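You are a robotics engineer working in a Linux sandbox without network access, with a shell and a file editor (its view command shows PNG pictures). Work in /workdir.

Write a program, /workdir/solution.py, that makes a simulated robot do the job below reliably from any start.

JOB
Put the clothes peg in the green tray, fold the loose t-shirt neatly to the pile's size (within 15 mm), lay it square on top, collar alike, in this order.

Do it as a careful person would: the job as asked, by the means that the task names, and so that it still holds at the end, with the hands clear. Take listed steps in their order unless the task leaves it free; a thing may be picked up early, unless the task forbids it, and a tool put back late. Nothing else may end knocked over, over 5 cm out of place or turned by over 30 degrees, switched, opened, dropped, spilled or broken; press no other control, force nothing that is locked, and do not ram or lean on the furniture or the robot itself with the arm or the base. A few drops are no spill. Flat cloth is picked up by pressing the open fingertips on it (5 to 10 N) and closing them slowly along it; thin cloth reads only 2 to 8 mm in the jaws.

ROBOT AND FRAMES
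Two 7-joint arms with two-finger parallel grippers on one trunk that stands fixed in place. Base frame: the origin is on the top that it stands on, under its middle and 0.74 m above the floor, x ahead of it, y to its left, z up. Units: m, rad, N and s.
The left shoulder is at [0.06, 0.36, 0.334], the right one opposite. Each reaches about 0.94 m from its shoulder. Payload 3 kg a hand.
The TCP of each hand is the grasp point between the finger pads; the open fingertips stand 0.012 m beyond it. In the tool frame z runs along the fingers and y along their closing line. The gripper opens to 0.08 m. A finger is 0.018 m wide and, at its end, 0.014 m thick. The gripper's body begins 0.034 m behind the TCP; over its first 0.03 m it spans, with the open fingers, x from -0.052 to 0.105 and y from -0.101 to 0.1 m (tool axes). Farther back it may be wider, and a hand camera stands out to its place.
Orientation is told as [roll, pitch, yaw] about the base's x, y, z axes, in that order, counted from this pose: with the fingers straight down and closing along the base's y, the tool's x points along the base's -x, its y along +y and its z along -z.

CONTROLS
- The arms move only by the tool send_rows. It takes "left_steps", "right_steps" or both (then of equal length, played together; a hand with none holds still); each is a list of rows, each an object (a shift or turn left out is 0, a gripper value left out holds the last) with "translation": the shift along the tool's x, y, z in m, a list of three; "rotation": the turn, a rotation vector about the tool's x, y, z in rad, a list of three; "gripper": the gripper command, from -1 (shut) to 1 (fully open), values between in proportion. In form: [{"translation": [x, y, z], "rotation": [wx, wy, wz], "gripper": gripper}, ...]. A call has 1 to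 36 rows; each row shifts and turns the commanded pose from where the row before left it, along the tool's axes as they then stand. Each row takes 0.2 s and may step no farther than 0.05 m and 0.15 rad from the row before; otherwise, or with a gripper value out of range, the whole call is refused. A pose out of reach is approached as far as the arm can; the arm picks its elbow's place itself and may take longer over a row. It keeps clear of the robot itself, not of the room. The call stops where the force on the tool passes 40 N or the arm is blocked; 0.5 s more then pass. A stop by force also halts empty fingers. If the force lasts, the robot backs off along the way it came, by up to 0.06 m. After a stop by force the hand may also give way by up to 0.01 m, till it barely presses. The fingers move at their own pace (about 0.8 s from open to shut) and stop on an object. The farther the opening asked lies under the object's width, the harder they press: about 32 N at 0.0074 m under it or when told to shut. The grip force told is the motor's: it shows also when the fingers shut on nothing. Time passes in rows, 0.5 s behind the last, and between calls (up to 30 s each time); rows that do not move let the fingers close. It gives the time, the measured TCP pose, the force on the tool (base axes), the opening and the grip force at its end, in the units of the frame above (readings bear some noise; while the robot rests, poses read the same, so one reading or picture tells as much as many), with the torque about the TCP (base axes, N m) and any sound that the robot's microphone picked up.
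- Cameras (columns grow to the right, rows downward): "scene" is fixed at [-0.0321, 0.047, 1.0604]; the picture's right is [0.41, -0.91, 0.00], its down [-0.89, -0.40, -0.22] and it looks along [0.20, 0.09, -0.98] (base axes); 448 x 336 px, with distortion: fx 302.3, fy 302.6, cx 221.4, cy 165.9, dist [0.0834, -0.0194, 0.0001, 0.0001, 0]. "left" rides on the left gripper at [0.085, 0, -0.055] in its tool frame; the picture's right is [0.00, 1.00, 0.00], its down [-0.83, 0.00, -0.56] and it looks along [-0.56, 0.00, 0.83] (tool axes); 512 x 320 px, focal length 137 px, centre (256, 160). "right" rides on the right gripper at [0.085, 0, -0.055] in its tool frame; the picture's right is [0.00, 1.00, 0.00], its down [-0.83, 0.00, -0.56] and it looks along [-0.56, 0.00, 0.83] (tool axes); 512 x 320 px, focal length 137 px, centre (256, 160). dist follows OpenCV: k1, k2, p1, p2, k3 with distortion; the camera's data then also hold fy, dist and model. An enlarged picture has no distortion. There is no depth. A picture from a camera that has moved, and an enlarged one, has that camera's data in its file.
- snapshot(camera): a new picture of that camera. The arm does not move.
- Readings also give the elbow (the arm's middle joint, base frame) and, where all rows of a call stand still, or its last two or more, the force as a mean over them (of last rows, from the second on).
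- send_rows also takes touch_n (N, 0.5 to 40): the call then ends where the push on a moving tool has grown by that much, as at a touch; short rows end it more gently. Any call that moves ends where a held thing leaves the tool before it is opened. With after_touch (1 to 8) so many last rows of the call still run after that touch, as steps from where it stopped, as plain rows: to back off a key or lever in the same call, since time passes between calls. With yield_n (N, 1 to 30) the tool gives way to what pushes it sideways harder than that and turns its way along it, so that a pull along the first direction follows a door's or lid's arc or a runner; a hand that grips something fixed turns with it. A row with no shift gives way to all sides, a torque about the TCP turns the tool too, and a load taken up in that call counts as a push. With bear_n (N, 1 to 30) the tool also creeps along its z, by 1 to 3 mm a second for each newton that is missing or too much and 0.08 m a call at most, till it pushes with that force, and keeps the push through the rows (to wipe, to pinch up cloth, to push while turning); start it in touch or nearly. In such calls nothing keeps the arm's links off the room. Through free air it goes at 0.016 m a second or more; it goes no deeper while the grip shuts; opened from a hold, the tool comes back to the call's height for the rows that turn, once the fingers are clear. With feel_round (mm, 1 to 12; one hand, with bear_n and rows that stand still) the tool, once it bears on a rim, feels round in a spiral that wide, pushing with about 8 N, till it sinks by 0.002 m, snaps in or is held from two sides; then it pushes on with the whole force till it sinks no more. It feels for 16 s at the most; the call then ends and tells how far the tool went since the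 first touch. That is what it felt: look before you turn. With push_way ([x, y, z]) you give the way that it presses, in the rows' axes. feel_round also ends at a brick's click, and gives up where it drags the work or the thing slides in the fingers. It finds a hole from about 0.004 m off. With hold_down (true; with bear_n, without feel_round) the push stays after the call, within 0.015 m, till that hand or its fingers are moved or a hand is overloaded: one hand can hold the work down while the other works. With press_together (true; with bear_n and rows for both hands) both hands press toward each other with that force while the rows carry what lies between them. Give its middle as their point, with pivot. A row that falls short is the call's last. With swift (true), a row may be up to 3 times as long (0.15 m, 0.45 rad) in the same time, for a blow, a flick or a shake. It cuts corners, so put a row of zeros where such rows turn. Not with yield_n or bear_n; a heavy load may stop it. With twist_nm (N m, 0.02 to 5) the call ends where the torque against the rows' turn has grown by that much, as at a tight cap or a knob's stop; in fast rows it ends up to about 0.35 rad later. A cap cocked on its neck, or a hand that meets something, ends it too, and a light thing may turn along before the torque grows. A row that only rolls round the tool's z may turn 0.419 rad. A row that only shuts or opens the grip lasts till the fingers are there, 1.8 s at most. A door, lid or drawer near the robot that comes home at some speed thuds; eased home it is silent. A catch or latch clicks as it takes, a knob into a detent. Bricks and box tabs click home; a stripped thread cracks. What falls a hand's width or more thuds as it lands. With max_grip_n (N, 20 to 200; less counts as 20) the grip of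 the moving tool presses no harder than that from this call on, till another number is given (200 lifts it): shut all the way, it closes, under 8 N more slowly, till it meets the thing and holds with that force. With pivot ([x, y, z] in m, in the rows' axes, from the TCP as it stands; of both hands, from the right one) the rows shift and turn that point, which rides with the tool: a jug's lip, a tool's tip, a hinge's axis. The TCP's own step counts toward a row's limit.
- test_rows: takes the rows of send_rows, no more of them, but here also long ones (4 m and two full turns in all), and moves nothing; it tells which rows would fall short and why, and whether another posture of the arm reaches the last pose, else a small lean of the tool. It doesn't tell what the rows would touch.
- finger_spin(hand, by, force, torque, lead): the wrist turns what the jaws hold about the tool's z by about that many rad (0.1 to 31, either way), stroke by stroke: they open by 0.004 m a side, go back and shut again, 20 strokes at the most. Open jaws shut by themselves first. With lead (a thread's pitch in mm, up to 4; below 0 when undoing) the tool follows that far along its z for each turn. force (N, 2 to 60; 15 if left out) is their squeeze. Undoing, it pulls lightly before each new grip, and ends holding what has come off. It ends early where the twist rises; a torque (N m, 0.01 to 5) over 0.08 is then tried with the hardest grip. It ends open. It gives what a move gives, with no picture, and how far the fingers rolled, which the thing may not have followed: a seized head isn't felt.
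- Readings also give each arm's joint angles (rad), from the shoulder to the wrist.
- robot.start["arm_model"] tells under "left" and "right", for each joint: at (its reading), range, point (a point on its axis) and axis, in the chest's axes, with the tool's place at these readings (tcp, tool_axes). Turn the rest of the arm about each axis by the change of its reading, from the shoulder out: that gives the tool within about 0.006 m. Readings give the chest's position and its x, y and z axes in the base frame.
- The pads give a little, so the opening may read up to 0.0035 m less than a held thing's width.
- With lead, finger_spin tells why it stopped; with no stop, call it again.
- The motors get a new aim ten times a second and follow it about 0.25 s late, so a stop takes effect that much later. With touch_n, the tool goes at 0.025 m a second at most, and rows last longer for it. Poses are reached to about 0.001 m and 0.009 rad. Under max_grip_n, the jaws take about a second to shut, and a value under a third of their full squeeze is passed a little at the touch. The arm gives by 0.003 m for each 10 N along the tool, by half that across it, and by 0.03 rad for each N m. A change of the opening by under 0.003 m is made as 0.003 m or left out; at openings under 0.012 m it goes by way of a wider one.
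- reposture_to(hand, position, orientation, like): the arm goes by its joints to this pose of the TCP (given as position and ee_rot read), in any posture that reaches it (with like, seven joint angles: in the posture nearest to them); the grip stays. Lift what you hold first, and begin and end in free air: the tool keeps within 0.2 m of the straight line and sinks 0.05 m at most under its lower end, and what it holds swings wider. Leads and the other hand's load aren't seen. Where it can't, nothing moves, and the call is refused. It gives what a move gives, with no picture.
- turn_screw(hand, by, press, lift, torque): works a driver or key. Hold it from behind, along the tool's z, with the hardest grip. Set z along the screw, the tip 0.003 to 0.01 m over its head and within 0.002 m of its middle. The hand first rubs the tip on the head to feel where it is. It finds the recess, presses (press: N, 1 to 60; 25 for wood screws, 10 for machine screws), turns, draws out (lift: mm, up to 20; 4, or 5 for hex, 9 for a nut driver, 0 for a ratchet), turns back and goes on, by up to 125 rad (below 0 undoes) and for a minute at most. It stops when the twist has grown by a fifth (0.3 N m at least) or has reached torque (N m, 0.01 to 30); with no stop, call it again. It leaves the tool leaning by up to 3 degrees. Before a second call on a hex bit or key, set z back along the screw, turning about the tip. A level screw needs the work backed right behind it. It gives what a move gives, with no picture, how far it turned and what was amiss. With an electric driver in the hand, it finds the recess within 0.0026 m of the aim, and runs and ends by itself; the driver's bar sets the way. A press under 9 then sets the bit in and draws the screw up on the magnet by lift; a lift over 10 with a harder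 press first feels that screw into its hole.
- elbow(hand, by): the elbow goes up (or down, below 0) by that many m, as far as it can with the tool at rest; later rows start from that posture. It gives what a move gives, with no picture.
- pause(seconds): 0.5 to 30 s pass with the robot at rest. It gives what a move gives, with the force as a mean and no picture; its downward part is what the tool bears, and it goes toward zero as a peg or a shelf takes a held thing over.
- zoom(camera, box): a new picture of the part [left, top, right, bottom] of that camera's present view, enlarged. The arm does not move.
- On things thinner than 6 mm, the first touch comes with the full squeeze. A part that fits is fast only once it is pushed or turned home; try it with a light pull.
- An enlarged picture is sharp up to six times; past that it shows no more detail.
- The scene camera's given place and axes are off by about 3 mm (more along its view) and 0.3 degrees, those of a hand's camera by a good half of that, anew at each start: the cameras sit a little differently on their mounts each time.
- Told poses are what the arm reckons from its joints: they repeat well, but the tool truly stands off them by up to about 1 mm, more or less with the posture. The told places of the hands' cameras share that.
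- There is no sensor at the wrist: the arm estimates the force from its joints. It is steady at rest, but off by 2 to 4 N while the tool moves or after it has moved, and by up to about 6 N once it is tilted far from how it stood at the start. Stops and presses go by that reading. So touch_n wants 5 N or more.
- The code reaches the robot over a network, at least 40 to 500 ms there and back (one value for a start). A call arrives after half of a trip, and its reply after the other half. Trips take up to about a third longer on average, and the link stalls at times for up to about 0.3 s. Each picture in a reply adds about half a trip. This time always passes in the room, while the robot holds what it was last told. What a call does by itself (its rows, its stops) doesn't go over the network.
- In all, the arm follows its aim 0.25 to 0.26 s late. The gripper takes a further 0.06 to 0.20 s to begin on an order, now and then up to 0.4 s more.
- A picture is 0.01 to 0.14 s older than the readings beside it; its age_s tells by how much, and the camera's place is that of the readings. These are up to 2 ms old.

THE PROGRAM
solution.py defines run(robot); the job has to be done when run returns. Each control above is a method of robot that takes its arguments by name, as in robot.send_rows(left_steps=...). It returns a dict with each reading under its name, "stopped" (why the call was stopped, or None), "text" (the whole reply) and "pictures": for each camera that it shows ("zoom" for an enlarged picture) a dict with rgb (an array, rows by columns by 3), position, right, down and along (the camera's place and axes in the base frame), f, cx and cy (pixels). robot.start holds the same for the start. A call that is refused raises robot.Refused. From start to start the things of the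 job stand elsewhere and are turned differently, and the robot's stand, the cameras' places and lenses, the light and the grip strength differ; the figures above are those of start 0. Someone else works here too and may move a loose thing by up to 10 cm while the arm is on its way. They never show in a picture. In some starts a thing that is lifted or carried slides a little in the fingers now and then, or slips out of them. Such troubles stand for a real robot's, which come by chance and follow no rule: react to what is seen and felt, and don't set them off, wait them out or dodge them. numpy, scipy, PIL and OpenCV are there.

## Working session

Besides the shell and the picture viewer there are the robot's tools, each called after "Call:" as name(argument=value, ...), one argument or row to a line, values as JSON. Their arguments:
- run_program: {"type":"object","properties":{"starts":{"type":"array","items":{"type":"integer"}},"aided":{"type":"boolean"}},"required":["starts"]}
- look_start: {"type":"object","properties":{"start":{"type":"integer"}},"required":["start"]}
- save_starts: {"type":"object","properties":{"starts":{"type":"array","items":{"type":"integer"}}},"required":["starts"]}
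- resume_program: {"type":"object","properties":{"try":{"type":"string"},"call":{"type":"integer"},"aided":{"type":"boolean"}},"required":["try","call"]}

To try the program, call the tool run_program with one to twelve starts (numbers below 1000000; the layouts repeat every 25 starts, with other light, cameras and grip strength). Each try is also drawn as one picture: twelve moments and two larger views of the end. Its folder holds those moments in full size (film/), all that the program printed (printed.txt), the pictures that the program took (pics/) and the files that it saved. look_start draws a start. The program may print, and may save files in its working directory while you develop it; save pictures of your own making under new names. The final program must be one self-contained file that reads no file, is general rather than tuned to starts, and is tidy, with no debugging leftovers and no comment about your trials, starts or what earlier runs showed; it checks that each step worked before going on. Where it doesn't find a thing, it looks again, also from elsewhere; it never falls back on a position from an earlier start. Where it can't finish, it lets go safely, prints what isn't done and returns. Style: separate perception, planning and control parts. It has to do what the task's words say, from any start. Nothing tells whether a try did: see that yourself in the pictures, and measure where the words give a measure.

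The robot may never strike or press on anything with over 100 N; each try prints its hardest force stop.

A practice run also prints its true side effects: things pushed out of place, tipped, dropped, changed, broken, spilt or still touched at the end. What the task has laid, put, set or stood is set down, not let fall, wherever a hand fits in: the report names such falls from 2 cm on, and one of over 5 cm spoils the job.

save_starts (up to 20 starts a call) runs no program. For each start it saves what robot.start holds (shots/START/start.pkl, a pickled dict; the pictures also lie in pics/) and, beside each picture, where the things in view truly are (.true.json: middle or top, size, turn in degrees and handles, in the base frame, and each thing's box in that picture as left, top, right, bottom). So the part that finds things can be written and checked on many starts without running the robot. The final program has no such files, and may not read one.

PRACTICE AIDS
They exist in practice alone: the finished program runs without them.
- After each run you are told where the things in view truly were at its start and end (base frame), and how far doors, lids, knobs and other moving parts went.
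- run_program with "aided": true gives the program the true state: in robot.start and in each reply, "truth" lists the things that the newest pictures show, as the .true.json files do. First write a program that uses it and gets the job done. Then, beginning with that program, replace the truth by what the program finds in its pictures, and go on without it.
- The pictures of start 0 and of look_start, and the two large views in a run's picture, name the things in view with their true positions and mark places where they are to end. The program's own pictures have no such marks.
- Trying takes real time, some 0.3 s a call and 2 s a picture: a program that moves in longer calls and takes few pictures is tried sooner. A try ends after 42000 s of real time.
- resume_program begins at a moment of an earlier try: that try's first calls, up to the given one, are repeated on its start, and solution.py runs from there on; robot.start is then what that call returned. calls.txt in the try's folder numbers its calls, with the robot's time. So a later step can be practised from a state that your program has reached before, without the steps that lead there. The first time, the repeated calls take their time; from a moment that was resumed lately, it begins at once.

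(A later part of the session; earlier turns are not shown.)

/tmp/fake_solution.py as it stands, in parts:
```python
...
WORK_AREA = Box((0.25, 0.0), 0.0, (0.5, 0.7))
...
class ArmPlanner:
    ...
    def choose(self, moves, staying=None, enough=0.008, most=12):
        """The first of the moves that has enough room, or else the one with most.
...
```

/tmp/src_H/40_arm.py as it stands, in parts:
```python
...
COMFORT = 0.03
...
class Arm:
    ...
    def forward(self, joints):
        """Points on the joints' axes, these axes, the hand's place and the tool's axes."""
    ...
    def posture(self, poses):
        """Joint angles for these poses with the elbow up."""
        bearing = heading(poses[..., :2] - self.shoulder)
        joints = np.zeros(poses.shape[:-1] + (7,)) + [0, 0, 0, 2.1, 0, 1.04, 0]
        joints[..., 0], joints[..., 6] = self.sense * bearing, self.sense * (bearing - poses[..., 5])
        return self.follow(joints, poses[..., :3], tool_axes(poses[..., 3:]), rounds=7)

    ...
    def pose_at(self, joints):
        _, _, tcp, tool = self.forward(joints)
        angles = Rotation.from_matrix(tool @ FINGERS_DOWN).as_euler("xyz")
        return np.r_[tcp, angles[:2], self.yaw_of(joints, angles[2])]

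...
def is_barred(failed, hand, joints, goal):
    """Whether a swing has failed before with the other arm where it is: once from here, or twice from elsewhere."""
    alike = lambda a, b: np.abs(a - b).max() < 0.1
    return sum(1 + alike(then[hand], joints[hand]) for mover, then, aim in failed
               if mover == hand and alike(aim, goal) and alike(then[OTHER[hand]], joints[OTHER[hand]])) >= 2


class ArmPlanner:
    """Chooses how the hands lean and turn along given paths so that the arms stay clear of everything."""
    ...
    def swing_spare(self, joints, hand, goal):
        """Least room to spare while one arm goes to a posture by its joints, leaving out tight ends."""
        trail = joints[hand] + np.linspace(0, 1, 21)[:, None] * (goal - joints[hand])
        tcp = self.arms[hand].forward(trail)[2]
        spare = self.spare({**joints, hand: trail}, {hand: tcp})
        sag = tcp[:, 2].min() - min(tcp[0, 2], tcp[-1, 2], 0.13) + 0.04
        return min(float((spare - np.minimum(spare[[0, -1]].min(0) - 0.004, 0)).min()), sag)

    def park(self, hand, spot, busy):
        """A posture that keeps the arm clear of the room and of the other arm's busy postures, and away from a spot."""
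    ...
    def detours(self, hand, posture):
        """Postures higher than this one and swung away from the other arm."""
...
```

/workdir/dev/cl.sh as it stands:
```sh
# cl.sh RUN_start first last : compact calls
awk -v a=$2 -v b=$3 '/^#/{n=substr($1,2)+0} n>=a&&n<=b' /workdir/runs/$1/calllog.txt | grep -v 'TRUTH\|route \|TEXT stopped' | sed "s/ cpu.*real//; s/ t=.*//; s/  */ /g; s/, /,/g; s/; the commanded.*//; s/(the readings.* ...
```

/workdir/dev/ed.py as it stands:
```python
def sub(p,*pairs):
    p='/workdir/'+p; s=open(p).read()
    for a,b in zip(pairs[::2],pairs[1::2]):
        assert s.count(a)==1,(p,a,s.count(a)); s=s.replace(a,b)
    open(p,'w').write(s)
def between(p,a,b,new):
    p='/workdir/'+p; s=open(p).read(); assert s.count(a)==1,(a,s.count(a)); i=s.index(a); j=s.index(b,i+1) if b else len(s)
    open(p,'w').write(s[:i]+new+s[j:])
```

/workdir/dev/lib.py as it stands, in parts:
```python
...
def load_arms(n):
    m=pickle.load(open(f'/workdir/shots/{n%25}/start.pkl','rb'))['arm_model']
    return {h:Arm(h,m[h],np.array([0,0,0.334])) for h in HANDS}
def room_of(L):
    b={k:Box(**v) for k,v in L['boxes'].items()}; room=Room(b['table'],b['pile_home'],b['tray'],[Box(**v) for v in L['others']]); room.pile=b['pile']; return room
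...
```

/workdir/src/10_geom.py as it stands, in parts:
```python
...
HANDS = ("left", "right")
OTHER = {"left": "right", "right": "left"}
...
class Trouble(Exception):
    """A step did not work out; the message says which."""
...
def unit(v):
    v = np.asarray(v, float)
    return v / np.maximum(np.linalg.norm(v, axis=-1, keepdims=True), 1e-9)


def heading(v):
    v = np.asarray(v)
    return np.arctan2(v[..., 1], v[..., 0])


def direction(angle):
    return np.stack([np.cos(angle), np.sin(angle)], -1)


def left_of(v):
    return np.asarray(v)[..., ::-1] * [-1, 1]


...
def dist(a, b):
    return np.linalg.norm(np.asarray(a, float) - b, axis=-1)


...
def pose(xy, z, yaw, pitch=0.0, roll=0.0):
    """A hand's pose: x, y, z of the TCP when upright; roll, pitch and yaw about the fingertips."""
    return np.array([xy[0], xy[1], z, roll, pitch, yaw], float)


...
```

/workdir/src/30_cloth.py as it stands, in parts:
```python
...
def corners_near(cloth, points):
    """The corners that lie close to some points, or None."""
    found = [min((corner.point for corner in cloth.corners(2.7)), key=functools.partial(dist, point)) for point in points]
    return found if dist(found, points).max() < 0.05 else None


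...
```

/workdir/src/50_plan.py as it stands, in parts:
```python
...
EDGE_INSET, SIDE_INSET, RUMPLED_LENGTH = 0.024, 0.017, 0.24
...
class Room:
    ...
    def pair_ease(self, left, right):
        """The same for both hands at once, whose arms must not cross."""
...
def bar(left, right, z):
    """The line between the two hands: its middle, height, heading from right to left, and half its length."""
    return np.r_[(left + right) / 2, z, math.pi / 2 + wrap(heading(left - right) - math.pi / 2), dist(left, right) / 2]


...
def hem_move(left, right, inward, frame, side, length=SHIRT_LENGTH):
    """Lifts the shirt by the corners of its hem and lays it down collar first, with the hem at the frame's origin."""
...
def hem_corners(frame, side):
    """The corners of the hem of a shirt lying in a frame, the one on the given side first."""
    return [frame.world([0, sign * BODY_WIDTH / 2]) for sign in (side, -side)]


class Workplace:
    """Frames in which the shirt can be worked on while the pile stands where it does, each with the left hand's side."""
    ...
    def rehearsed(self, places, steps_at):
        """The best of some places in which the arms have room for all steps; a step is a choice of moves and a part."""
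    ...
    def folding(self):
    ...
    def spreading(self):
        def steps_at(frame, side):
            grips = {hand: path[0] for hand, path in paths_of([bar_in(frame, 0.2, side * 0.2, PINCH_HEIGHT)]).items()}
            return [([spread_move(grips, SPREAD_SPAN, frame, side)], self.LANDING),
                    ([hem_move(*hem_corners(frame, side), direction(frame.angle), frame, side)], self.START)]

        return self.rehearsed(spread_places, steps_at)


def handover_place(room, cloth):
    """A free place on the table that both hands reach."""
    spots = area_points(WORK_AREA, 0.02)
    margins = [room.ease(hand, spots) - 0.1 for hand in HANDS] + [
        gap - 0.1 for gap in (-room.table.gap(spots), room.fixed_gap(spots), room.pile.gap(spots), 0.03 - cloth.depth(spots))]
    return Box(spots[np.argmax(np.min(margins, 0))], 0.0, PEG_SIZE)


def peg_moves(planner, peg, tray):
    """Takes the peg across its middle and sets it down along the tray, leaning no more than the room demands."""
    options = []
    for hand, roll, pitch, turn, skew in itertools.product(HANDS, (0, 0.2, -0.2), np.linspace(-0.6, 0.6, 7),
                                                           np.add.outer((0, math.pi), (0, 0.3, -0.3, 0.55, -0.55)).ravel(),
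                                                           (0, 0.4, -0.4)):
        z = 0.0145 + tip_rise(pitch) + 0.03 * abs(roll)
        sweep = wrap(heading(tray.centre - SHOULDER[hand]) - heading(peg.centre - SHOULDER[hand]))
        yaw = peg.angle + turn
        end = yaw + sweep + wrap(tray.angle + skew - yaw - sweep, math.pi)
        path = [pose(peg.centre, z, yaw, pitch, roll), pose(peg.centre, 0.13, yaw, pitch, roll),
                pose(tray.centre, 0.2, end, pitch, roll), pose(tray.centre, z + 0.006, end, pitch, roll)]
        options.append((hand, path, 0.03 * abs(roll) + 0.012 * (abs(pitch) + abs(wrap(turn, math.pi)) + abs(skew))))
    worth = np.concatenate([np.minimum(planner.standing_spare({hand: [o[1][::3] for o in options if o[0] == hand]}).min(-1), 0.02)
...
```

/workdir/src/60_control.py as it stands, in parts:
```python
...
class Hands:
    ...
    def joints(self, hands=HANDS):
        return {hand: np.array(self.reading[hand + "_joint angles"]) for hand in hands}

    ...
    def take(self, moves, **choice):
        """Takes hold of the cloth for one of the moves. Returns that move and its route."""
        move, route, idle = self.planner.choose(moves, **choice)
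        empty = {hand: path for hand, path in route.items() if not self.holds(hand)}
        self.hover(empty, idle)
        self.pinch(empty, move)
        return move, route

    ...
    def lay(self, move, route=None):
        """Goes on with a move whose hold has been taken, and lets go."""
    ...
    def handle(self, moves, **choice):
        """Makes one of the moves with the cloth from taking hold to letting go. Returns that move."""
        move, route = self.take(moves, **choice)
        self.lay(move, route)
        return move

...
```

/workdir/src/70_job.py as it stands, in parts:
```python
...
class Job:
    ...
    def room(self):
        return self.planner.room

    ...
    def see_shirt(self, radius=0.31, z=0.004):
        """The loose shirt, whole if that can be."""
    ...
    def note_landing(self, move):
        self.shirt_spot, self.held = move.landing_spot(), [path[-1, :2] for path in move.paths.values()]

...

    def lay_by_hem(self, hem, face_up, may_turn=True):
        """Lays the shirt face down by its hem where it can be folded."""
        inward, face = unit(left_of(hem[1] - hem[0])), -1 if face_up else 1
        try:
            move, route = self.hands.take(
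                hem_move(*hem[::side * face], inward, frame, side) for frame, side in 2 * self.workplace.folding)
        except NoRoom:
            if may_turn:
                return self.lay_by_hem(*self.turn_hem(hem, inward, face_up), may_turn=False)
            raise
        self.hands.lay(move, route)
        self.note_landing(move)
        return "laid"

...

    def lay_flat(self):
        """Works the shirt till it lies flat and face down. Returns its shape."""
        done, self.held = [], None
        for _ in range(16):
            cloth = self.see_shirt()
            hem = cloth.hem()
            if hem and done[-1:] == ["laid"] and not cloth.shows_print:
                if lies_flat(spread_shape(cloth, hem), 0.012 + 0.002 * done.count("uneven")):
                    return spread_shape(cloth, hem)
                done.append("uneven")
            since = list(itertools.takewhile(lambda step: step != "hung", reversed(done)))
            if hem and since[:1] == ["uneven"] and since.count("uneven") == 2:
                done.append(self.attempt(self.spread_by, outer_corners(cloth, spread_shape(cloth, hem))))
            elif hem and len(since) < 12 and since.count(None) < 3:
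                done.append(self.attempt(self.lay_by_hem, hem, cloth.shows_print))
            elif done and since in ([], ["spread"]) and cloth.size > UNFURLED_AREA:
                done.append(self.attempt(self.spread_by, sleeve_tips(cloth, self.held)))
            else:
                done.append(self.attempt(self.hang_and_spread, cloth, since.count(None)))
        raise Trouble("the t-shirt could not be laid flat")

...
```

```bash
cd /workdir/dev; cat fake.py; cat all.sh; cat ed.py; cat x6.py
```

```text
import os,sys,pickle,glob,traceback
sys.path.insert(0,'/workdir/dev')
start=int(sys.argv[1]); flip=len(sys.argv)>2
os.makedirs(f'/tmp/fake/999_start{start}',exist_ok=True); os.chdir(f'/tmp/fake/999_start{start}')
exec(open('/tmp/fake_solution.py').read())
from util import loadpic
from truthroom import truth_room
S=pickle.load(open(f'/workdir/shots/{start%25}/start.pkl','rb')); TR=truth_room(start)
arms={h:Arm(h,S['arm_model'][h],np.array([0,0,0.334])) for h in HANDS}
d=glob.glob(f'/workdir/runs/0[23][90]_start{200+start%25}')
real={f.split('/')[-1][:-4]:loadpic(f) for f in sorted(glob.glob(d[0]+'/pics/00*.png'))} if d else {}
queue=[real[k] for k in real if not k.startswith('000')][:6]
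OUT=np.array([(0,0.159),(0.25,0.159),(0.25,0.2),(0.33,0.24),(0.385,0.15),(0.43,0.053),(0.422,0)]); OUT=np.r_[OUT,OUT[::-1]*[1,-1]].astype('f4')
M=np.array([(a,b) for a in np.arange(0,0.44,0.004) for b in np.arange(-0.24,0.241,0.004) if cv2.pointPolygonTest(OUT,(a,b),False)>=0])
class R:
    class Refused(Exception): pass
    def __init__(s):
        s.q={h:np.array(S[h+'_joint angles']) for h in arms}; s.w={h:0.08 for h in arms}; s.held={}; s.trail={}
        a=heading(TR['along']); s.table=Box(TR['along']*(TR['s0']+TR['s1'])/2+TR['back']*(TR['front_t']+TR['back_t'])/2,a,(TR['s1']-TR['s0'],TR['back_t']-TR['front_t']))
        s.pile=Box(TR['pile']['centre'][:2],math.radians(TR['pile']['yaw']+90),(0.229,0.189),0.042); s.home=s.pile.centre.copy()
        s.tray=Box(TR['tray']['centre'][:2],math.radians(TR['tray']['yaw']),(0.13,0.10),0.028); s.sign=Box(TR['sign'],a,(0.21,0.117),0.134)
        s.peg=Box(TR['peg']['centre'][:2],math.radians(TR['peg']['yaw']),PEG_SIZE,0.014)
        c=np.array(TR['heap']['centre'][:2]); tip=np.array(TR['heap']['own_corners'][3][:2]); s.sign1=(1 if flip else -1)*(1 if s.pile.centre[1]>0 else 1)
        g=dist(M,(0.33,0.24*s.sign1)); rnd=np.random.default_rng(0); u=unit(c-tip)
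        s.W=np.where((g<0.08)[:,None],tip+g[:,None]*direction(heading(u)+rnd.uniform(-.7,.7,len(g))),c+0.01*u+0.095*np.sqrt(rnd.random((len(g),1)))*direction(rnd.uniform(0,7,len(g))))
        s.up=False; s.z=0.003; s.start={**S,**s.rep()}
        if real: s.start['pictures']={k:real['000_'+k] for k in ('scene','left','right')}
    def tip(s,h): return arms[h].forward(s.q[h])[2:]
    def tcp(s,h): p,A=s.tip(h); return p-lean_shift(A),A
    def rep(s):
        r=dict(text='',stopped=None)
        for h in arms:
            p,A=s.tcp(h); r[h+'_position']=p.round(4); r[h+'_ee_rot']=Rotation.from_matrix(A@FINGERS_DOWN).as_euler('xyz').round(3); r[h+'_joint angles']=s.q[h].round(3); r[h+'_force']=[0,0,0]
            r[h+'_gripper_width']=0.006 if h in s.held else s.w[h]; r[h+'_grasp_force']=30*(s.w[h]<0.003)
        return r
    def release(s):
        hs=list(s.held); T={h:np.array(s.trail[h]) for h in hs}; top=max(t[:,2].max() for t in T.values()); t0=T[hs[0]]
        if s.held[hs[0]]=='peg': s.peg=Box(t0[-1,:2],s.tray.angle,PEG_SIZE,0.014)
        elif len(hs)==2:
            a,b=[T[h][-1,:2] for h in hs]; a0,b0=[T[h][0,:2] for h in hs]; e=unit(b-a); n=left_of(e); n=n*np.sign(n@(t0[-5,:2]-a))
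            if top>0.28 and t0[-1,2]<0.05:
                ma,mb=[M[s.held[h]] for h in hs]; me=unit(mb-ma); mn=left_of(me); off=(M-ma)@mn; sg=np.sign(off.mean()); off=off*sg
                s.W=(a+b)/2+((M-(ma+mb)/2)@me)[:,None]*e+np.minimum(np.where(off<-0.025,-off,off),dist(t0[t0[:,2]>0.42][-1,:2],a))[:,None]*n; s.up=sg*(left_of(e)@n)<0; s.z=0.003
            elif t0[-1,2]>0.06: e0=unit(b0-a0); q=s.W-(a0+b0)/2; s.W=(a+b)/2+(q@e0)[:,None]*e+(q@left_of(e0)*np.sign((q@left_of(e0)).mean())+0.012)[:,None]*n; s.z=0.06; s.up=True
            else:
                bend=lambda p,p0:(p+p0)/2+unit(p-p0)*(0.0065 if dist(p,p0)<0.11 else 0.009 if dist(p,p0)<0.26 else -0.012); s.up=dist(a,a0)>0.35; m=bend(a,a0); n=left_of(unit(bend(b,b0)-m)); n=n*np.sign(n@(a0-a)); o=(s.W-m)@n; s.W=s.W-2*np.maximum(o,0)[:,None]*n
        else: s.W=t0[-1,:2]+(M-M.mean(0))*0.45
        s.held={}
    near=1
    def send_rows(s,**k):
        err=np.random.normal()*0.08
        for i in range(len(k.get('left_steps') or k['right_steps'])):
            for h in arms:
                if h+'_steps' not in k: continue
                row=k[h+'_steps'][i]; p0,A=s.tcp(h)
                assert np.linalg.norm(row.get('rotation',[0]))<=0.15 and np.linalg.norm(row.get('translation',[0]))<=0.05*(3 if k.get('swift') else 1)
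                B=A@Rotation.from_rotvec(row.get('rotation',[0,0,0])).as_matrix(); p=p0+A@np.array(row.get('translation',[0,0,0]))+lean_shift(B); p0=p0+lean_shift(A); s.q[h]=arms[h].follow(s.q[h],p,B)
                if h in s.held: s.trail[h].append(p)
                loc=s.pile.local(s.W); tn=(A@row.get('rotation',[0,0,0]))[2]
                if p[2]<0.03 and s.w[h]>0.06 and s.pile.gap(p[:2])<0.005 and abs(p[2]-p0[2])<0.002:
                    kk=min(1,(0.005-s.pile.gap(p[:2]))/max(1e-6,0.8*dist(p,p0))); s.pile.centre=p0[:2]+kk*turn_2d(err)@(p-p0)[:2]+turn_2d(0.9*kk*tn)@(s.pile.centre-p0[:2]); s.pile.angle+=0.9*kk*tn
                if 'bear_n' in k: s.pile.centre=s.pile.centre+0.85*(p-p0)[:2]; s.pile.angle+=0.7*tn
                if s.z>0.05: s.W=s.pile.world(loc)
                s.near=min(s.near,s.pile.gap(cut(s.tray.corners()[[0,1,2,3,0]],[9]*4)).min())
                if 'gripper' in row:
                    assert -1<=row['gripper']<=1
                    s.w[h]=(row['gripper']+1)*0.04
                    if s.w[h]>0.01 and h in s.held and p[2]<0.12 and dist(p,s.trail[h][0])>0.01: s.release()
                    elif s.w[h]<0.003 and h not in s.held:
                        if dist(p[:2],s.peg.centre)<0.012: s.held[h]='peg'
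                        elif dist(s.W,p[:2]).min()<0.012: s.held[h]=int(np.argmin(dist(s.W,p[:2])-0.1*dist(M,(0.22,0))))
                        s.trail[h]=[p]
        if len(s.held)==1:
            (h,i),=s.held.items()
            if i!='peg' and s.trail[h][-1][2]>0.15 and h+'_steps' in k:
                p=s.trail[h][-1]; e=unit(p[:2]-s.trail[h][-3][:2]); g=dist(M,M[i]); L=g.max()
                s.W=p[:2]-np.maximum(g-0.23,0)[:,None]*e+np.minimum(0.06,L-g)[:,None]*np.sin(M[:,:1]*900+M[:,1:]*700)*left_of(e)
        return s.rep()
    def reposture_to(s,hand,position,orientation,like): s.q[hand]=np.array(like); return s.rep()
    def render(s,camera,box):
        p,A=s.tcp(camera); k=min(512/(box[2]-box[0]),320/(box[3]-box[1]))
        pic=dict(position=p+A@[0.085,0,-0.055],right=A@[0,1,0],down=A@unit([-0.83,0,-0.56]),along=A@unit([-0.56,0,0.83]),f=137*k,cx=(256-box[0])*k,cy=(160-box[1])*k)
        im=np.full((int((box[3]-box[1])*k),int((box[2]-box[0])*k),3),70,'u1'); pic['rgb']=im
        def px(P):
            r=P-pic['position']; z=np.maximum(r@pic['along'],0.02); return np.c_[pic['cx']+pic['f']*(r@pic['right'])/z,pic['cy']+pic['f']*(r@pic['down'])/z].round().astype('i4')
        def prism(c,z0,z1,col): cv2.fillConvexPoly(im,cv2.convexHull(px(np.vstack([np.insert(c,2,z,axis=1) for z in (z0,z1)]))),col)
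        yy,xx=np.mgrid[:im.shape[0],:im.shape[1]]; ray=pic['along']+(xx-pic['cx'])[...,None]/pic['f']*pic['right']+(yy-pic['cy'])[...,None]/pic['f']*pic['down']
        im[s.table.gap(pic['position'][:2]+ray[...,:2]*(pic['position'][2]/np.maximum(-ray[...,2],1e-3))[...,None])<0]=190
        prism(s.tray.corners(),0.02,0.028,(50,110,60)); 
        if 'peg' not in s.held.values(): prism(s.peg.corners(),0.004,0.014,(190,150,110))
        prism(s.pile.world(np.array([(-.114,.094),(.09,.094),(.114,.05),(.114,-.05),(.09,-.094),(-.114,-.094)])),0.015,0.025,(200,100,40))
        rad=max(1,int(round(0.003*pic['f']/pic['position'][2])))
        for q in px(np.insert(s.W,2,s.z,axis=1)): cv2.circle(im,tuple(map(int,q)),rad,(200,100,40),-1)
        if s.up:
            for q in px(np.insert(s.W[dist(M,(0.28,0))<0.03],2,s.z,axis=1)): cv2.circle(im,tuple(map(int,q)),rad+1,(230,230,230),-1)
        return pic
    def pause(s,seconds): return s.rep()
    def snapshot(s,camera): return dict(text='',pictures={camera:queue.pop(0) if queue else s.render(camera,[0,0,512,320])})
    def zoom(s,camera,box):
        pic=s.render(camera,box); cv2.imwrite(f'{STATE["n"]+1:03d}.png',pic['rgb'][:,:,::-1]); return dict(text='',pictures={'zoom':pic})
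r=R(); Survey.other_things=lambda *a:[r.sign]
if not real: Survey.table=lambda *a:r.table
run(r)
b=box_around(r.W,r.pile.angle); print(start,'calls',STATE['n'],'cpu %.0f'%time.process_time(),'pile off %.3f'%dist(r.pile.centre,r.home),round(math.degrees(wrap(r.pile.angle-math.radians(TR['pile']['yaw']+90)))),'tray %.3f'%r.near,'shirt',r.pile.local(b.centre),b.size,'peg',r.tray.gap(r.peg.centre)<0)
cd /workdir/dev; cat ../src/[1-7]0_*.py hooks.py > /tmp/fake_solution.py; export OMP_NUM_THREADS=1 OPENBLAS_NUM_THREADS=1
for n in ${L:-0 1 2 3 4 5 6 7 8 9 10 11 12 13 14 15 16 17 18 19 20 21 23 24}; do echo $n; done | xargs -P2 -I{} sh -c "timeout ${T:-90} python fake.py {} $1 2>&1 | tr '\n' ' ' | cut -c1-230; echo"
def sub(p,*pairs):
    p='/workdir/'+p; s=open(p).read()
    for a,b in zip(pairs[::2],pairs[1::2]):
        assert s.count(a)==1,(p,a,s.count(a)); s=s.replace(a,b)
    open(p,'w').write(s)
def between(p,a,b,new):
    p='/workdir/'+p; s=open(p).read(); assert s.count(a)==1,(a,s.count(a)); i=s.index(a); j=s.index(b,i+1) if b else len(s)
    open(p,'w').write(s[:i]+new+s[j:])
CAP=14
def experiment(job):
    global DRAG_PRESS
    job.survey(); cloth=job.see_shirt(0.26).outline; job.check_pile(); home=job.room.pile_home
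    k=startno()+2*os.getcwd().endswith(('_2','_3'))-os.getcwd().endswith('_3'); order=[(4,8,13)[(k+i)%3] for i in range(3)]
    spot=home.centre+0.07*unit(job.shirt_spot-home.centre)
    for DRAG_PRESS in order:
        log('PRESS',DRAG_PRESS)
        job.slide_pile(Dragging(job.planner,moved(home,spot,home.angle+1.5*np.sign(home.centre[1])),(0.03,0.25),cloth)); job.slide_pile(Dragging(job.planner,home,(0.03,0.25),cloth))
    job.work_spot=None
```

```bash
cd /workdir/dev; cp -r ../src ../old/src_062; cat > /tmp/e.py <<'EOF'
import sys; sys.path.insert(0,'/workdir/dev')
from ed import *
between('src/40_arm.py','    def swing_spare(','    def park(','''    def swing_spare(self, joints, hand, goal):
        """Least room to spare while one arm goes to a posture by its joints.

        Returns that to the things around, leaving out tight ends, and that to the other arm."""
        trail = np.linspace(joints[hand], goal, 21)
        tcp = self.arms[hand].forward(trail)[2]
        spare = self.spare({**joints, hand: trail}, {hand: tcp})
        around = spare[:, :-1] - np.minimum(spare[[0, -1], :-1].min(0) - 0.004, 0)
        sag = tcp[:, 2].min() - min(tcp[0, 2], tcp[-1, 2], 0.13) + 0.04
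        return min(around.min(), sag), spare[:, -1].min()

''')
between('src/40_arm.py','    def detours(',None,'''    def detours(self, hand, posture):
        """Postures higher than this one: over it, drawn in, or swung away from the other arm."""
        arm = self.arms[hand]
        at = arm.pose_at(posture)
        bearing, reach = heading(at[:2] - arm.shoulder), np.clip(dist(at[:2], arm.shoulder), 0.4, 0.6)
        poses = np.array([pose(arm.shoulder + out * direction(bearing - arm.sense * swing), z,
                               bearing - arm.sense * swing + 0.7 * (at[5] - bearing))
                          for swing in (0.0, 0.5, 1.0) for out, z in ((reach, 0.3), (0.33, 0.26))])
        postures = arm.posture(poses)
        return list(postures[self.spare({hand: postures}, {hand: poses[:, :3]}).min(-1) > 0])

    def transit_stops(self, joints, goals):
        """The postures through which each arm may go: where it is, where it has to end, and ways round the other arm."""
        ends = {**joints, **goals}
        stops = {hand: [joints[hand], ends[hand]] for hand in HANDS}
        for hand in goals:
            stops[hand] += [detour for stop in stops[hand] for detour in self.detours(hand, stop)]
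            stops[hand].append(self.park(hand, WORK_AREA.centre, np.linspace(*stops[OTHER[hand]][:2], 9)))
        return stops

    def transit(self, joints, goals, barred, least):
        """The best series of one-arm swings (hand, posture) to the goals, or None; an arm without a goal stays."""
        stops = self.transit_stops(joints, goals)
        postures = lambda state: {hand: stops[hand][i] for hand, i in zip(HANDS, state)}
        effort = lambda hand, i, j: (i != j) * (1 + 0.2 * np.abs(stops[hand][i] - stops[hand][j]).max())
        end = tuple(int(np.abs(stops[hand][1] - joints[hand]).max() > 0.03) for hand in HANDS)
        to_go = lambda state: sum(map(effort, HANDS, state, end))
        tightest = min(self.spare(postures(state))[-1] for state in ((0, 0), end)) - 0.004
        queue, reached = [(to_go((0, 0)), (0, 0), (), True)], set()
        while queue:
            cost, state, moves, checked = heapq.heappop(queue)
            if state in reached:
                continue
            if not checked:
                hand, before, _ = moves[-1]
                around, apart = self.swing_spare(postures(before), hand, postures(state)[hand])
                if min(around, apart - min(tightest, 0)) >= least and not is_barred(
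                        barred, hand, postures(before), postures(state)[hand]):
                    heapq.heappush(queue, (cost + 50 * max(min(tightest, COMFORT) - apart, 0), state, moves, True))
                continue
            if state == end:
                return [(hand, postures(after)[hand]) for hand, _, after in moves]
            reached.add(state)
            for side, hand in enumerate(HANDS):
                for i in range(len(stops[hand]) if hand in goals else 0):
                    after = (i, state[1]) if side == 0 else (state[0], i)
                    more = effort(hand, state[side], i) + to_go(after) - to_go(state)
                    heapq.heappush(queue, (cost + more, after, moves + ((hand, state, after),), False))
        return None
''')
EOF
python3 /tmp/e.py; cat > t9.py <<'EOF'
from lib import *
for n in (123,124):
    d=f'/workdir/runs/062_start{n}'; room=room_of(pickle.load(open(d+'/looks.pkl','rb'))[-1]); P=ArmPlanner(load_arms(n),room)
    cases=[pickle.load(open(d+'/transit.pkl','rb'))]
    A=P.arms; ps=lambda h,*p:A[h].posture(np.array(p,float))
    if n==123:
        cases.append((dict(left=np.array([0.176,-0.328,0.344,2.786,0.464,0.714,0.293]),right=np.array([0.754,-0.049,0.6,2.566,1.229,0.609,0.524])),cases[0][1]))
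    else:
        cases.append((dict(left=ps('left',.489,.067,.3,0,0,-.6),right=ps('right',.503,-.242,.3,0,0,1.116)),dict(left=ps('left',.489,.067,.3,0,0,-.6),right=ps('right',.203,.082,.13,0,0,2.7))))
        cases.append((dict(left=ps('left',.314,-.081,.3,0,0,-1.055),right=ps('right',.529,-.225,.3,0,0,-.153)),dict(left=ps('left',.45,.077,.129,0,0.08,.066),right=ps('right',.2,.107,.13,0,0,3.0))))
    for j,g in cases:
        t=time.time(); r=P.transit(j,g,[],0.0); print(n,'%.2fs'%(time.time()-t),P.spare(j)[-1],P.spare({**j,**g})[-1])
        j=dict(j)
        for h,q in r or []:
            print('   ',h,A[h].pose_at(q),np.array(P.swing_spare(j,h,q))); j[h]=q
EOF
OMP_NUM_THREADS=1 python3 t9.py
```

```text
123 0.04s -0.0035551773939363103 0.17841950781374888
    left [ 0.392  0.22   0.6   -0.    -0.    -0.4  ] [ 0.013 -0.004]
    right [ 0.407 -0.597  0.3   -0.     0.    -0.6  ] [0.06  0.112]
    left [ 0.376 -0.085  0.479  0.     0.25  -0.954] [0.013 0.178]
123 0.03s 0.02685280066321614 0.17841950781374888
    left [ 0.364  0.231  0.36  -0.    -0.    -0.4  ] [0.025 0.027]
    right [ 0.407 -0.597  0.3   -0.     0.    -0.6  ] [0.06  0.066]
    left [ 0.376 -0.085  0.479  0.     0.25  -0.954] [0.025 0.178]
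124 0.02s -0.020449304235982357 0.4269447156540235
    right [ 0.156 -0.044  0.26  -0.    -0.     1.967] [ 0.028 -0.02 ]
    right [ 0.679 -0.515  0.349 -0.     0.25  -0.246] [0.028 0.091]
124 0.04s 0.12614852139697494 0.10673390597454412
    right [ 0.3   -0.133  0.26  -0.    -0.     1.767] [0.028 0.065]
    right [ 0.203  0.082  0.13  -0.     0.     2.7  ] [0.028 0.017]
124 0.06s 0.007226537874164152 0.022647151832406186
    left [ 0.357  0.157  0.6    0.    -0.    -0.6  ] [0.06  0.007]
    right [ 0.2    0.107  0.13  -0.     0.     3.   ] [0.04  0.134]
    left [ 0.45   0.077  0.129 -0.     0.08   0.066] [0.04  0.023]
```

```bash
cd /workdir/dev; cat > /tmp/e.py <<'EOF'
import sys; sys.path.insert(0,'/workdir/dev')
from ed import *
sub('src/50_plan.py','''        return self.rehearsed(spread_places, steps_at)

''','''        return self.rehearsed(spread_places, steps_at)

    def hardship(self, grips, frame, side):
        """A rule of thumb for how hard it is to carry a hem from two grips, the left one first, into a frame."""
        turn = bar(*hem_corners(frame, side), 0)[3] - bar(*grips, 0)[3]
        return abs(turn) - 40 * min(self.room.pair_ease(*grips), 0)

    def laying_holds(self, hem, face_up):
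        """For each folding place, the grips by which a hem has to be taken for the shirt to land there face down."""
        return [(hem[::-side if face_up else side], frame, side) for frame, side in self.folding]

    def turning_moves(self, hem, face_up):
        """Moves that put the hem down on its way to a folding place, for the hands to take it anew; the easiest first.

        Each is given with where the hem then lies and whether the face is then up."""
        options = []
        for grab, (frame, side) in itertools.product((1, -1), 2 * (self.swapping + self.spreading)):
            after = hem_corners(frame, 1), face_up == (grab == side)
            legs = self.hardship(hem[::grab], frame, side), min(self.hardship(*hold) for hold in self.laying_holds(*after))
            move = hem_move(*hem[::grab], unit(left_of(hem[1] - hem[0])), frame, side, RUMPLED_LENGTH)
            options.append((max(legs) + 0.5 * legs[1], move, after))
        return {move: after for _, move, after in sorted(options, key=lambda option: option[0])}

''')
between('src/70_job.py','    def lay_by_hem(','    def lay_flat(','''    def lay_by_hem(self, hem, face_up, turns_left=2):
        """Lays the shirt face down by its hem where it can be folded, if need be after putting it down turned."""
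        inward, holds = unit(left_of(hem[1] - hem[0])), self.workplace.laying_holds(hem, face_up)
        try:
            move, route = self.hands.take(hem_move(*grips, inward, frame, side) for grips, frame, side in 2 * holds)
        except NoRoom:
            if turns_left:
                return self.lay_by_hem(*self.turn_hem(hem, face_up), turns_left - 1)
            raise
        self.hands.lay(move, route)
        self.note_landing(move)
        return "laid"

    def turn_hem(self, hem, face_up):
        """Puts the hem down where it can be taken anew. Returns it, and whether the face is now up."""
        options = self.workplace.turning_moves(hem, face_up)
        move = self.hands.handle(options)
        self.note_landing(move)
        expected, face_up = options[move]
        hem = corners_near(self.see_shirt(0.25), expected)
        if hem is None:
            raise Trouble("the hem did not stay where it was put")
        return hem, face_up

''')
EOF
python3 /tmp/e.py; cat ../src/30_cloth.py; cat > t9.py <<'EOF'
from lib import *
for n in map(int,sys.argv[1:]):
    d=glob.glob(f'/workdir/runs/06[02]_start{100+n}')[0]; room=room_of([l for l in pickle.load(open(d+'/looks.pkl','rb')) if l['stage']=='lay_flat'][0]); P=ArmPlanner(load_arms(n),room); W=Workplace(P)
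    hd=lambda fs:[round(math.degrees(bar(*hem_corners(f,s),0)[3])) for f,s in fs]
    print(n,'fold',hd(W.folding),'swap',hd(W.swapping),'spread',hd(W.spreading),end=' ')
    for f in (W.spreading[0][0],W.folding[0][0]):
      for up in (False,True):
        hem=hem_corners(f,1); out=''
        for k in range(3):
            inward=unit(left_of(hem[1]-hem[0]))
            try: P.choose(hem_move(*g,inward,fr,s) for g,fr,s in 2*W.laying_holds(hem,up)); out+='L'; break
            except NoRoom:
                o=W.turning_moves(hem,up)
                try: m=P.choose(o)[0]
                except NoRoom: out+='X'; break
                hem,up=o[m]; out+='t%d'%list(o).index(m)
        print(out,end=' ',flush=True)
    print()
EOF
export OMP_NUM_THREADS=1; (timeout 560 python3 t9.py 24 1 15 5 0 2 3 6 7 8 9 10 > /tmp/a.txt 2>&1 &  timeout 560 python3 t9.py 23 4 21 11 12 13 14 16 17 19 20 > /tmp/b.txt 2>&1; wait); cat /tmp/a.txt /tmp/b.txt
```

```text
# ================================================================ perception: the loose shirt

BODY_WIDTH, SHIRT_LENGTH, UNFURLED_AREA, LARGEST_FOLD = 0.318, 0.43, 0.087, (0.231, 0.189)
Corner = collections.namedtuple("Corner", "point inward angle")


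def hidden_by(box, view, picture, z):
    """The part of a top view at height z that a box covers in the picture."""
    eye = np.asarray(picture["position"])
    corners = np.vstack([eye[:2] + (box.corners() - eye[:2]) * (eye[2] - z) / (eye[2] - h) for h in (0, box.height)])
    cells = (view.area.local(corners) + view.area.size / 2) / view.step
    mask = np.zeros(view.seen.shape, "u1")
    return cv2.fillConvexPoly(mask, cv2.convexHull(cells[:, ::-1].round().astype("i4")), 1) > 0


def find_cloth(picture, spot, room, z=0.004):
    """The largest patch of cloth on the table that is not the pile, or None."""
    view = TopView(picture, around(spot, 0.96), z)
    hidden = view.grown(hidden_by(room.pile, view, picture, z) | hidden_by(room.tray, view, picture, z), 0.008)
    plain = (view.warmth > CLOTH_WARMTH) & ~hidden & (room.table.gap(view.points) < 0.012)
    blobs = view.blobs(view.opened(view.closed(plain, 0.004), 0.003), 0.004)
    return Cloth(view, blobs[0], plain) if blobs else None


class Cloth:
    """The outline of a patch of cloth, running anticlockwise, and what can be told from it."""

    def __init__(self, view, mask, plain):
        self.area, self.step = view.area, view.step
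        self.outline = ndimage.gaussian_filter1d(view.outline(mask), 1.0, axis=0, mode="wrap")
        self.centre, self.size = view.points[mask].mean(0), mask.sum() * view.step ** 2
        if (left_of(self.outline - self.centre) * np.roll(self.outline - self.centre, -1, 0)).sum() < 0:
            self.outline = self.outline[::-1]
        self.whole = not (view.grown(mask, 0.006) & ~view.seen).any()
        self.shows_print = (view.opened(mask & ~plain, 0.004).sum() * view.step ** 2) > 3e-4
        self.depths = (ndimage.distance_transform_edt(mask) - ndimage.distance_transform_edt(~mask)).astype("f4") * view.step

    def depth(self, points):
        """How far points lie inside the outline; below 0 outside."""
        cells = (self.area.local(points) + self.area.size / 2) / self.step
        return ndimage.map_coordinates(self.depths, cells.reshape(-1, 2).T, order=1, mode="nearest").reshape(cells.shape[:-1])

    def farthest(self, way):
        return self.outline[np.argmax(self.outline @ way)]

    def corners(self, widest=2.45):
        span = round(0.03 / self.step)
        before, after = (np.roll(self.outline, shift, 0) - self.outline for shift in (span, -span))
        angles = (heading(before) - heading(after)) % (2 * math.pi)
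        sharpest = (angles == ndimage.minimum_filter1d(angles, span + 1, mode="wrap")) & (angles < widest)
        return [Corner(self.outline[i], direction(heading(after[i]) + angles[i] / 2), angles[i]) for i in np.flatnonzero(sharpest)]

    def hem(self):
        """The two corners between which a straight edge of the body's width runs, with square sides; or None."""
        found = []
        for a, b in itertools.permutations([corner.point for corner in self.corners()], 2):
            side = np.linspace(0.02, 0.17, 10)[:, None] * unit(left_of(b - a))
            misfit = np.abs(self.depth(np.vstack([np.linspace(a, b, 20), a + side, b + side]))).mean()
            if 0.8 < dist(a, b) / BODY_WIDTH < 1.1 and misfit < 0.014 and self.size > UNFURLED_AREA:
                found.append((misfit, a, b))
        return min(found, key=lambda option: option[0])[1:] if found else None


class Shape:
    """An outline measured along an axis that runs from the hem toward the collar; across is to its left."""

    def __init__(self, outline, origin, angle):
        self.outline, self.frame = outline, Box(origin, angle, (0, 0))
        self.along, self.across = self.frame.local(outline).T

    def at(self, along, across):
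        return self.frame.world([along, across])

    def edge(self, side, low, high):
        """Where one long edge lies across the axis, at even steps between two places along it."""
        near = np.abs(self.along - np.linspace(low, high, 9)[:, None]) < 0.004
        return side * np.where(near, side * self.across, 0).max(1)

    def middle(self, low, high):
        return (self.edge(1, low, high) + self.edge(-1, low, high)) / 2

    def width(self, low, high):
        return self.edge(1, low, high) - self.edge(-1, low, high)

    def end(self, side, low, high):
        """Where one end lies along the axis, at even steps between two places across it."""
        near = np.abs(self.across - np.linspace(low, high, 9)[:, None]) < 0.004
        return side * np.where(near, side * self.along, -1).max(1)

    def neck(self, side=1):
        """The middle between the two tips of the collar at one end, along and across."""
        tips = [np.argmax(np.where(np.abs(self.across - 0.055 * sign) < 0.04,
                                   side * self.along + 0.2 * sign * self.across, -1)) for sign in (1, -1)]
        return self.along[tips].mean(), self.across[tips].mean()

    def centred(self, low, high):
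        """The same cloth, measured along the middle between its long edges and from its near end on."""
        slope, offset = np.polyfit(np.linspace(low, high, 9), self.middle(low, high), 1)
        turned = Shape(self.outline, self.at(0, offset), self.frame.angle + math.atan(slope))
        return Shape(self.outline, turned.at(np.median(turned.end(-1, -0.07, 0.07)), 0), turned.frame.angle)


def spread_shape(cloth, hem):
    shape = Shape(cloth.outline, (hem[0] + hem[1]) / 2, heading(hem[1] - hem[0]) + math.pi / 2).centred(0.03, 0.21)
    along, across = shape.neck()
    return Shape(cloth.outline, shape.frame.centre, shape.frame.angle + np.clip(across / max(along, 0.2), -0.05, 0.05))


def lies_flat(shape, tolerance):
    """Whether the body shows its full width and length, straight, with the shoulders out."""
    length, off_middle = shape.neck()
    sides = [np.abs(side * shape.edge(side, 0.03, 0.2) - BODY_WIDTH / 2).mean() for side in (1, -1)]
    shoulders = [side * shape.edge(side, 0.27, 0.34).mean() for side in (1, -1)]
    return (abs(length - SHIRT_LENGTH) < 0.6 * tolerance and abs(off_middle) < tolerance and max(sides) < tolerance
            and min(shoulders) > BODY_WIDTH / 2 - tolerance and shape.width(0.03, 0.2).mean() > BODY_WIDTH - 0.8 * tolerance)


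def strip_fault(strip, width):
    """By how much (m) a shirt with its sides folded in misses the width, straight edges or a collar in the middle."""
    length, off_middle = strip.neck()
    upper = strip.width(0.22, length - 0.05)
    return max(np.ptp(strip.across) - width, width - 0.008 - upper.mean(), width - np.ptp(strip.across),
               0.8 * abs(off_middle), 0.5 * abs(length - SHIRT_LENGTH))


def package_fault(package, length, width):
    """By how much (m) a folded shirt misses the size, a square fold or a collar in the middle."""
    return max(abs(np.ptp(package.across) - width - 0.002), 0.7 * abs(package.along.max() - length),
               0.7 * np.ptp(package.end(-1, -0.07, 0.07)), 0.7 * abs(package.neck()[1]))


def stack_fault(picture, pile):
    """By how much (m) the shirt on the pile stands out over its edges or has its print off the middle."""
    view = TopView(picture, around(pile.centre, 0.5, pile.angle), pile.height + 0.014)
    plain = view.warmth > CLOTH_WARMTH
    blob = nearest_blob(view, view.blobs(view.opened(plain, 0.003), 0.01), pile.centre)
    prints = [] if blob is None else view.blobs(view.opened(blob & ~plain, 0.008), 0.0015)
    if not prints:
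        return 1.0
    over = (np.abs(view.local[blob]) - pile.size / 2).max()
    misfit = np.abs(np.ptp(view.local[blob], axis=0) - pile.size).max()
    return max(over, misfit, 0.7 * abs(view.local[prints[0]][:, 1].mean()))


def fresh_corners(cloth, tried):
    """The corners, first those that are sharp and far from some points."""
    return sorted(cloth.corners(2.7), key=lambda corner: 0.02 * corner.angle - dist(tried, corner.point).min())


def corners_near(cloth, points):
    """The corners that lie close to some points, or None."""
    found = [min((corner.point for corner in cloth.corners(2.7)), key=functools.partial(dist, point)) for point in points]
    return found if dist(found, points).max() < 0.05 else None


def outer_corners(cloth, shape):
    """The corners of a laid-out shirt that stand farthest out toward its sleeves."""
    return [max(cloth.corners(2.7), key=lambda corner: shape.frame.local(corner.point) @ [0.45, side]) for side in (1, -1)]


def tail_corner(cloth, drawn):
    """The last tip of cloth that has been drawn out in a direction."""
    tip = cloth.farthest(-drawn)
    corners = [corner for corner in cloth.corners(2.3) if (corner.point - tip) @ drawn < 0.025]
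    return min(corners, key=lambda corner: corner.angle * 0.02 + corner.point @ drawn, default=Corner(tip, drawn, math.pi))


def sleeve_tips(cloth, held):
    """For a shirt that was laid down by two points across its body: the deepest corner and the held one far from it."""
    corners = cloth.corners(2.7)
    down = unit(left_of(held[1] - held[0]))
    down = down * np.sign((cloth.centre - held[0]) @ down)
    anchor = max(held, key=lambda point: dist(point, cloth.farthest(down)))
    way = down + 0.8 * unit(sum(held) - 2 * anchor)
    near = min(corners, key=lambda corner: dist(corner.point, anchor) + 0.01 * corner.angle)
    deep = [corner for corner in corners if (corner.point - anchor) @ down > 0.12] or corners
    return near, max(deep, key=lambda corner: corner.point @ way - 0.02 * corner.angle)
24 fold [160, 150] swap [20] spread [70, 60, 160] L L L t1L 
1 fold [30, 35] swap [170, -10] spread [150, 140] L L L L 
15 fold [30, 35] swap [170, 160] spread [140, 150] L L L L 
5 fold [125, 35] swap [170, 10] spread [70, 110] L L L L 
0 fold [130] swap [30, 200] spread [40, 30] L t0L L t0L 
2 fold [145, 140] swap [20, 200] spread [40, 50] L L L L 
3 fold [140, 145, 145] swap [200, 200] spread [40, 30] L L L L 
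6 fold [140, 145] swap [200, 30] spread [40, 40] L t0L L L 
7 fold [140] swap [20, 200] spread [40, 50] L L L L 
8 fold [140, 135] swap [20, 200] spread [50, 40] L t0L L L 
9 fold [135, 145] swap [200, 200] spread [40, 50] L L L 23 fold [205, 25] swap [0, 10] spread [150, 50] L L L t0L 
4 fold [30, 35] swap [170, 160] spread [140, 140] L L L L 
21 fold [30, 35] swap [170, 160] spread [140, 140] L L L L 
11 fold [130, 140] swap [30, 200] spread [50, 40] L L L t0L 
12 fold [140, 135] swap [20, 200] spread [50, 40] L t0L L L 
13 fold [140, 135, 130] swap [200, 200] spread [50, 40] L t1L L L 
14 fold [140, 145] swap [200, 30] spread [50, 40] L t1L L L 
16 fold [135, 145, 130] swap [20, 200] spread [40, 40] L L L L 
17 fold [130, 145] swap [30, 200, 200] spread [40, 50] L L L L 
19 fold [140, 145, 130] swap [200, 20, 20] spread [50, 40] L L L L 
20 fold [130, 145] swap [200, 200] spread [50, 40] L t1L L L 
```

```bash
cd /workdir/dev; cut -c1-200 ../runs/062_start118/log.txt | head -24; C=150 sh cl.sh 062_start118 26 48; grep 'route' ../runs/062_start118/calllog.txt | head -12
```

```text
[28 1m] < peg_in Box([0.11  0.188],161,[0.074 0.011])
[28 1m] > carry_peg  Box([0.11  0.188],161,[0.074 0.011]) Box([0.435 0.561],27,[0.13 0.1 ])
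[28 1m] choose [0.001, -0.099, -0.098, -0.057, -0.015, 0.005] 7 {'left': ([0.11, 0.188], [0.435, 0.561])}
[32 1m] < peg_in Box([0.105 0.19 ],161,[0.074 0.011])
[35 1m] shut {'left': '0/-0N'}
[36 1m] ! carry_peg the fingers got no hold of the peg
[36 1m] > set_down  [0.343 0.157]
[43 1m] < peg_in Box([0.025 0.198],161,[0.074 0.011])
[43 1m] > carry_peg  Box([0.025 0.198],161,[0.074 0.011]) Box([0.435 0.561],27,[0.13 0.1 ])
[43 1m] choose FAILED [-0.063, -0.07, -0.036, -0.049, -0.019, -0.069, -0.057, -0.019, -0.035, -0.063, -0.098, -0.07]
[43 1m] ! carry_peg there is no room for the arms to make a move
[46 2m] cloth Cloth([0.379 0.151],area 0.031,print False,whole True) hem None
[46 2m] > carry_peg  Box([0.025 0.198],161,[0.074 0.011]) Box([ 0.26 -0.07],0,[0.074 0.011])
[46 2m] choose [-0.07, -0.011, -0.049, -0.049, -0.036, -0.036] 12 {'right': ([0.025, 0.198], [0.26, -0.07])}
[50 2m] < peg_in Box([0.021 0.199],161,[0.074 0.011])
[53 2m] ! carry_peg the fingers got no hold of the peg
[53 2m] > set_down  [0.343 0.157]
[61 2m] < peg_in Box([0.026 0.196],160,[0.074 0.011])
[61 2m] > carry_peg  Box([0.026 0.196],160,[0.074 0.011]) Box([0.435 0.561],27,[0.13 0.1 ])
[61 2m] choose FAILED [-0.059, -0.066, -0.032, -0.046, -0.015, -0.069, -0.032, -0.056, -0.094, -0.066, -0.015, -0.033]
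[61 2m] ! carry_peg there is no room for the arms to make a move
[64 2m] cloth Cloth([0.378 0.152],area 0.031,print False,whole True) hem None
[64 2m] > carry_peg  Box([0.026 0.196],160,[0.074 0.011]) Box([ 0.26 -0.07],0,[0.074 0.011])
[64 3m] choose [-0.033, -0.005, -0.032, -0.032, -0.012, -0.046] 12 {'right': ([0.026, 0.196], [0.26, -0.07])}
#26 reposture_to right 1.1s
 right p=[0.4468,-0.5238,0.2998] rot=[0.002,0.0,-0.405] F=[0.4,0.0,-1.3] w=0.0801 g=0.1 
#27 snapshot left 0.5s
#28 zoom left 0.5s
[28 1m] < peg_in Box([0.11 0.188],161,[0.074 0.011])
[28 1m] > carry_peg Box([0.11 0.188],161,[0.074 0.011]) Box([0.435 0.561],27,[0.13 0.1 ])
[28 1m] choose [0.001,-0.099,-0.098,-0.057,-0.015,0.005] 7 {'left': ([0.11,0.188],[0.435,0.561])}
#29 reposture_to left 4.6s
 left p=[0.1131,0.1805,0.1363] rot=[0.304,0.787,-0.806] F=[-1.7,1.1,-1.1] w=0.0801 g=0.0 
#30 reposture_to right 1.4s
 right p=[0.4798,-0.3596,0.2999] rot=[0.004,0.0,0.002] F=[1.1,-0.5,-2.1] w=0.0801 g=0.1 
#31 snapshot left 0.5s
#32 zoom left 0.5s
[32 1m] < peg_in Box([0.105 0.19 ],161,[0.074 0.011])
#33 send_rows 3 1.2s
 left p=[0.1094,0.1833,0.0631] rot=[0.196,0.6,-0.642] F=[-0.9,0.0,-0.9] w=0.0345 g=0.1 
#34 send_rows 3 1.8s
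 left p=[0.1084,0.1844,0.0227] rot=[0.204,0.6,-0.639] F=[-1.1,2.4,-0.2] w=0.0345 g=0.0 
#35 send_rows 5 1.5s
 left p=[0.1085,0.1842,0.0228] rot=[0.204,0.6,-0.639] F=[-1.2,2.4,-0.1] w=0.0 g=27.6 
[35 1m] shut {'left': '0/-0N'}
#36 send_rows 1 1.0s
 left p=[0.1085,0.1842,0.0228] rot=[0.204,0.6,-0.639] F=[-1.3,2.5,-0.1] w=0.04 g=0.1 
[36 1m] ! carry_peg the fingers got no hold of the peg
[36 1m] > set_down [0.343 0.157]
#37 send_rows 1 0.8s
 left p=[0.1085,0.1842,0.0228] rot=[0.204,0.6,-0.639] F=[-1.3,2.5,-0.1] w=0.035 g=0.1 
#38 send_rows 6 1.4s
 left p=[0.1094,0.1144,0.1979] rot=[0.205,0.599,-0.639] F=[-1.4,0.1,-2.0] w=0.035 g=0.1 
#39 send_rows 1 1.1s
 right p=[0.4798,-0.3603,0.2998] rot=[0.004,-0.002,0.0] F=[1.0,0.0,-1.9] w=0.035 g=0.1 
#40 reposture_to left 1.5s
 left p=[0.3776,0.1326,0.48] rot=[-0.002,0.249,-0.627] F=[-0.9,0.9,-0.3] w=0.035 g=0.1 
#41 reposture_to right 1.1s
 right p=[0.4466,-0.5243,0.2996] rot=[0.002,0.0,-0.402] F=[0.4,0.1,-0.6] w=0.035 g=0.1 
#42 snapshot left 0.5s
#43 zoom left 0.6s
[43 1m] < peg_in Box([0.025 0.198],161,[0.074 0.011])
[43 1m] > carry_peg Box([0.025 0.198],161,[0.074 0.011]) Box([0.435 0.561],27,[0.13 0.1 ])
[43 1m] choose FAILED [-0.063,-0.07,-0.036,-0.049,-0.019,-0.069,-0.057,-0.019,-0.035,-0.063,-0.098,-0.07]
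[43 1m] ! carry_peg there is no room for the arms to make a move
#44 reposture_to left 4.6s
 left p=[0.4111,0.1371,0.4789] rot=[0.0,0.251,-0.566] F=[-1.5,0.9,-0.8] w=0.035 g=0.0 
#45 snapshot left 0.6s
#46 zoom left 0.5s
[46 2m] cloth Cloth([0.379 0.151],area 0.031,print False,whole True) hem None
[46 2m] > carry_peg Box([0.025 0.198],161,[0.074 0.011]) Box([ 0.26 -0.07],0,[0.074 0.011])
[46 2m] choose [-0.07,-0.011,-0.049,-0.049,-0.036,-0.036] 12 {'right': ([0.025,0.198],[0.26,-0.07])}
#47 reposture_to right 6.9s
 right p=[0.0296,0.1903,0.1312] rot=[0.085,0.78,-0.791] F=[0.0,-0.2,0.2] w=0.035 g=0.0 
#48 reposture_to left 1.6s
 left p=[0.4065,0.1224,0.3004] rot=[0.002,0.0,-0.599] F=[-0.7,-0.1,-0.2] w=0.035 g=0.1 
    route choose l.limit@1/7:-0.030 l.tray@6/7:-0.015
    route choose l.limit@1/7:0.001 l.sign@6/7:0.004
    route choose l.limit@1/7:-0.099 l.sign@6/7:-0.014
    route choose l.limit@1/7:-0.098 l.sign@6/7:-0.017
    route choose l.limit@1/7:-0.057 l.tray@5/7:-0.015
    route choose l.tray@6/7:-0.015 l.limit@1/7:-0.009
    route choose l.sign@5/7:0.005 l.limit@1/7:0.006
    route choose l.limit@1/7:-0.063 l.base@1/7:-0.012
    route choose l.limit@1/7:-0.070 l.tray@6/7:-0.015
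    route choose l.limit@1/7:-0.036 l.tray@5/7:-0.016
    route choose l.limit@1/7:-0.049 l.tray@6/7:-0.015
    route choose l.limit@1/7:-0.019 l.tray@6/7:-0.016
```

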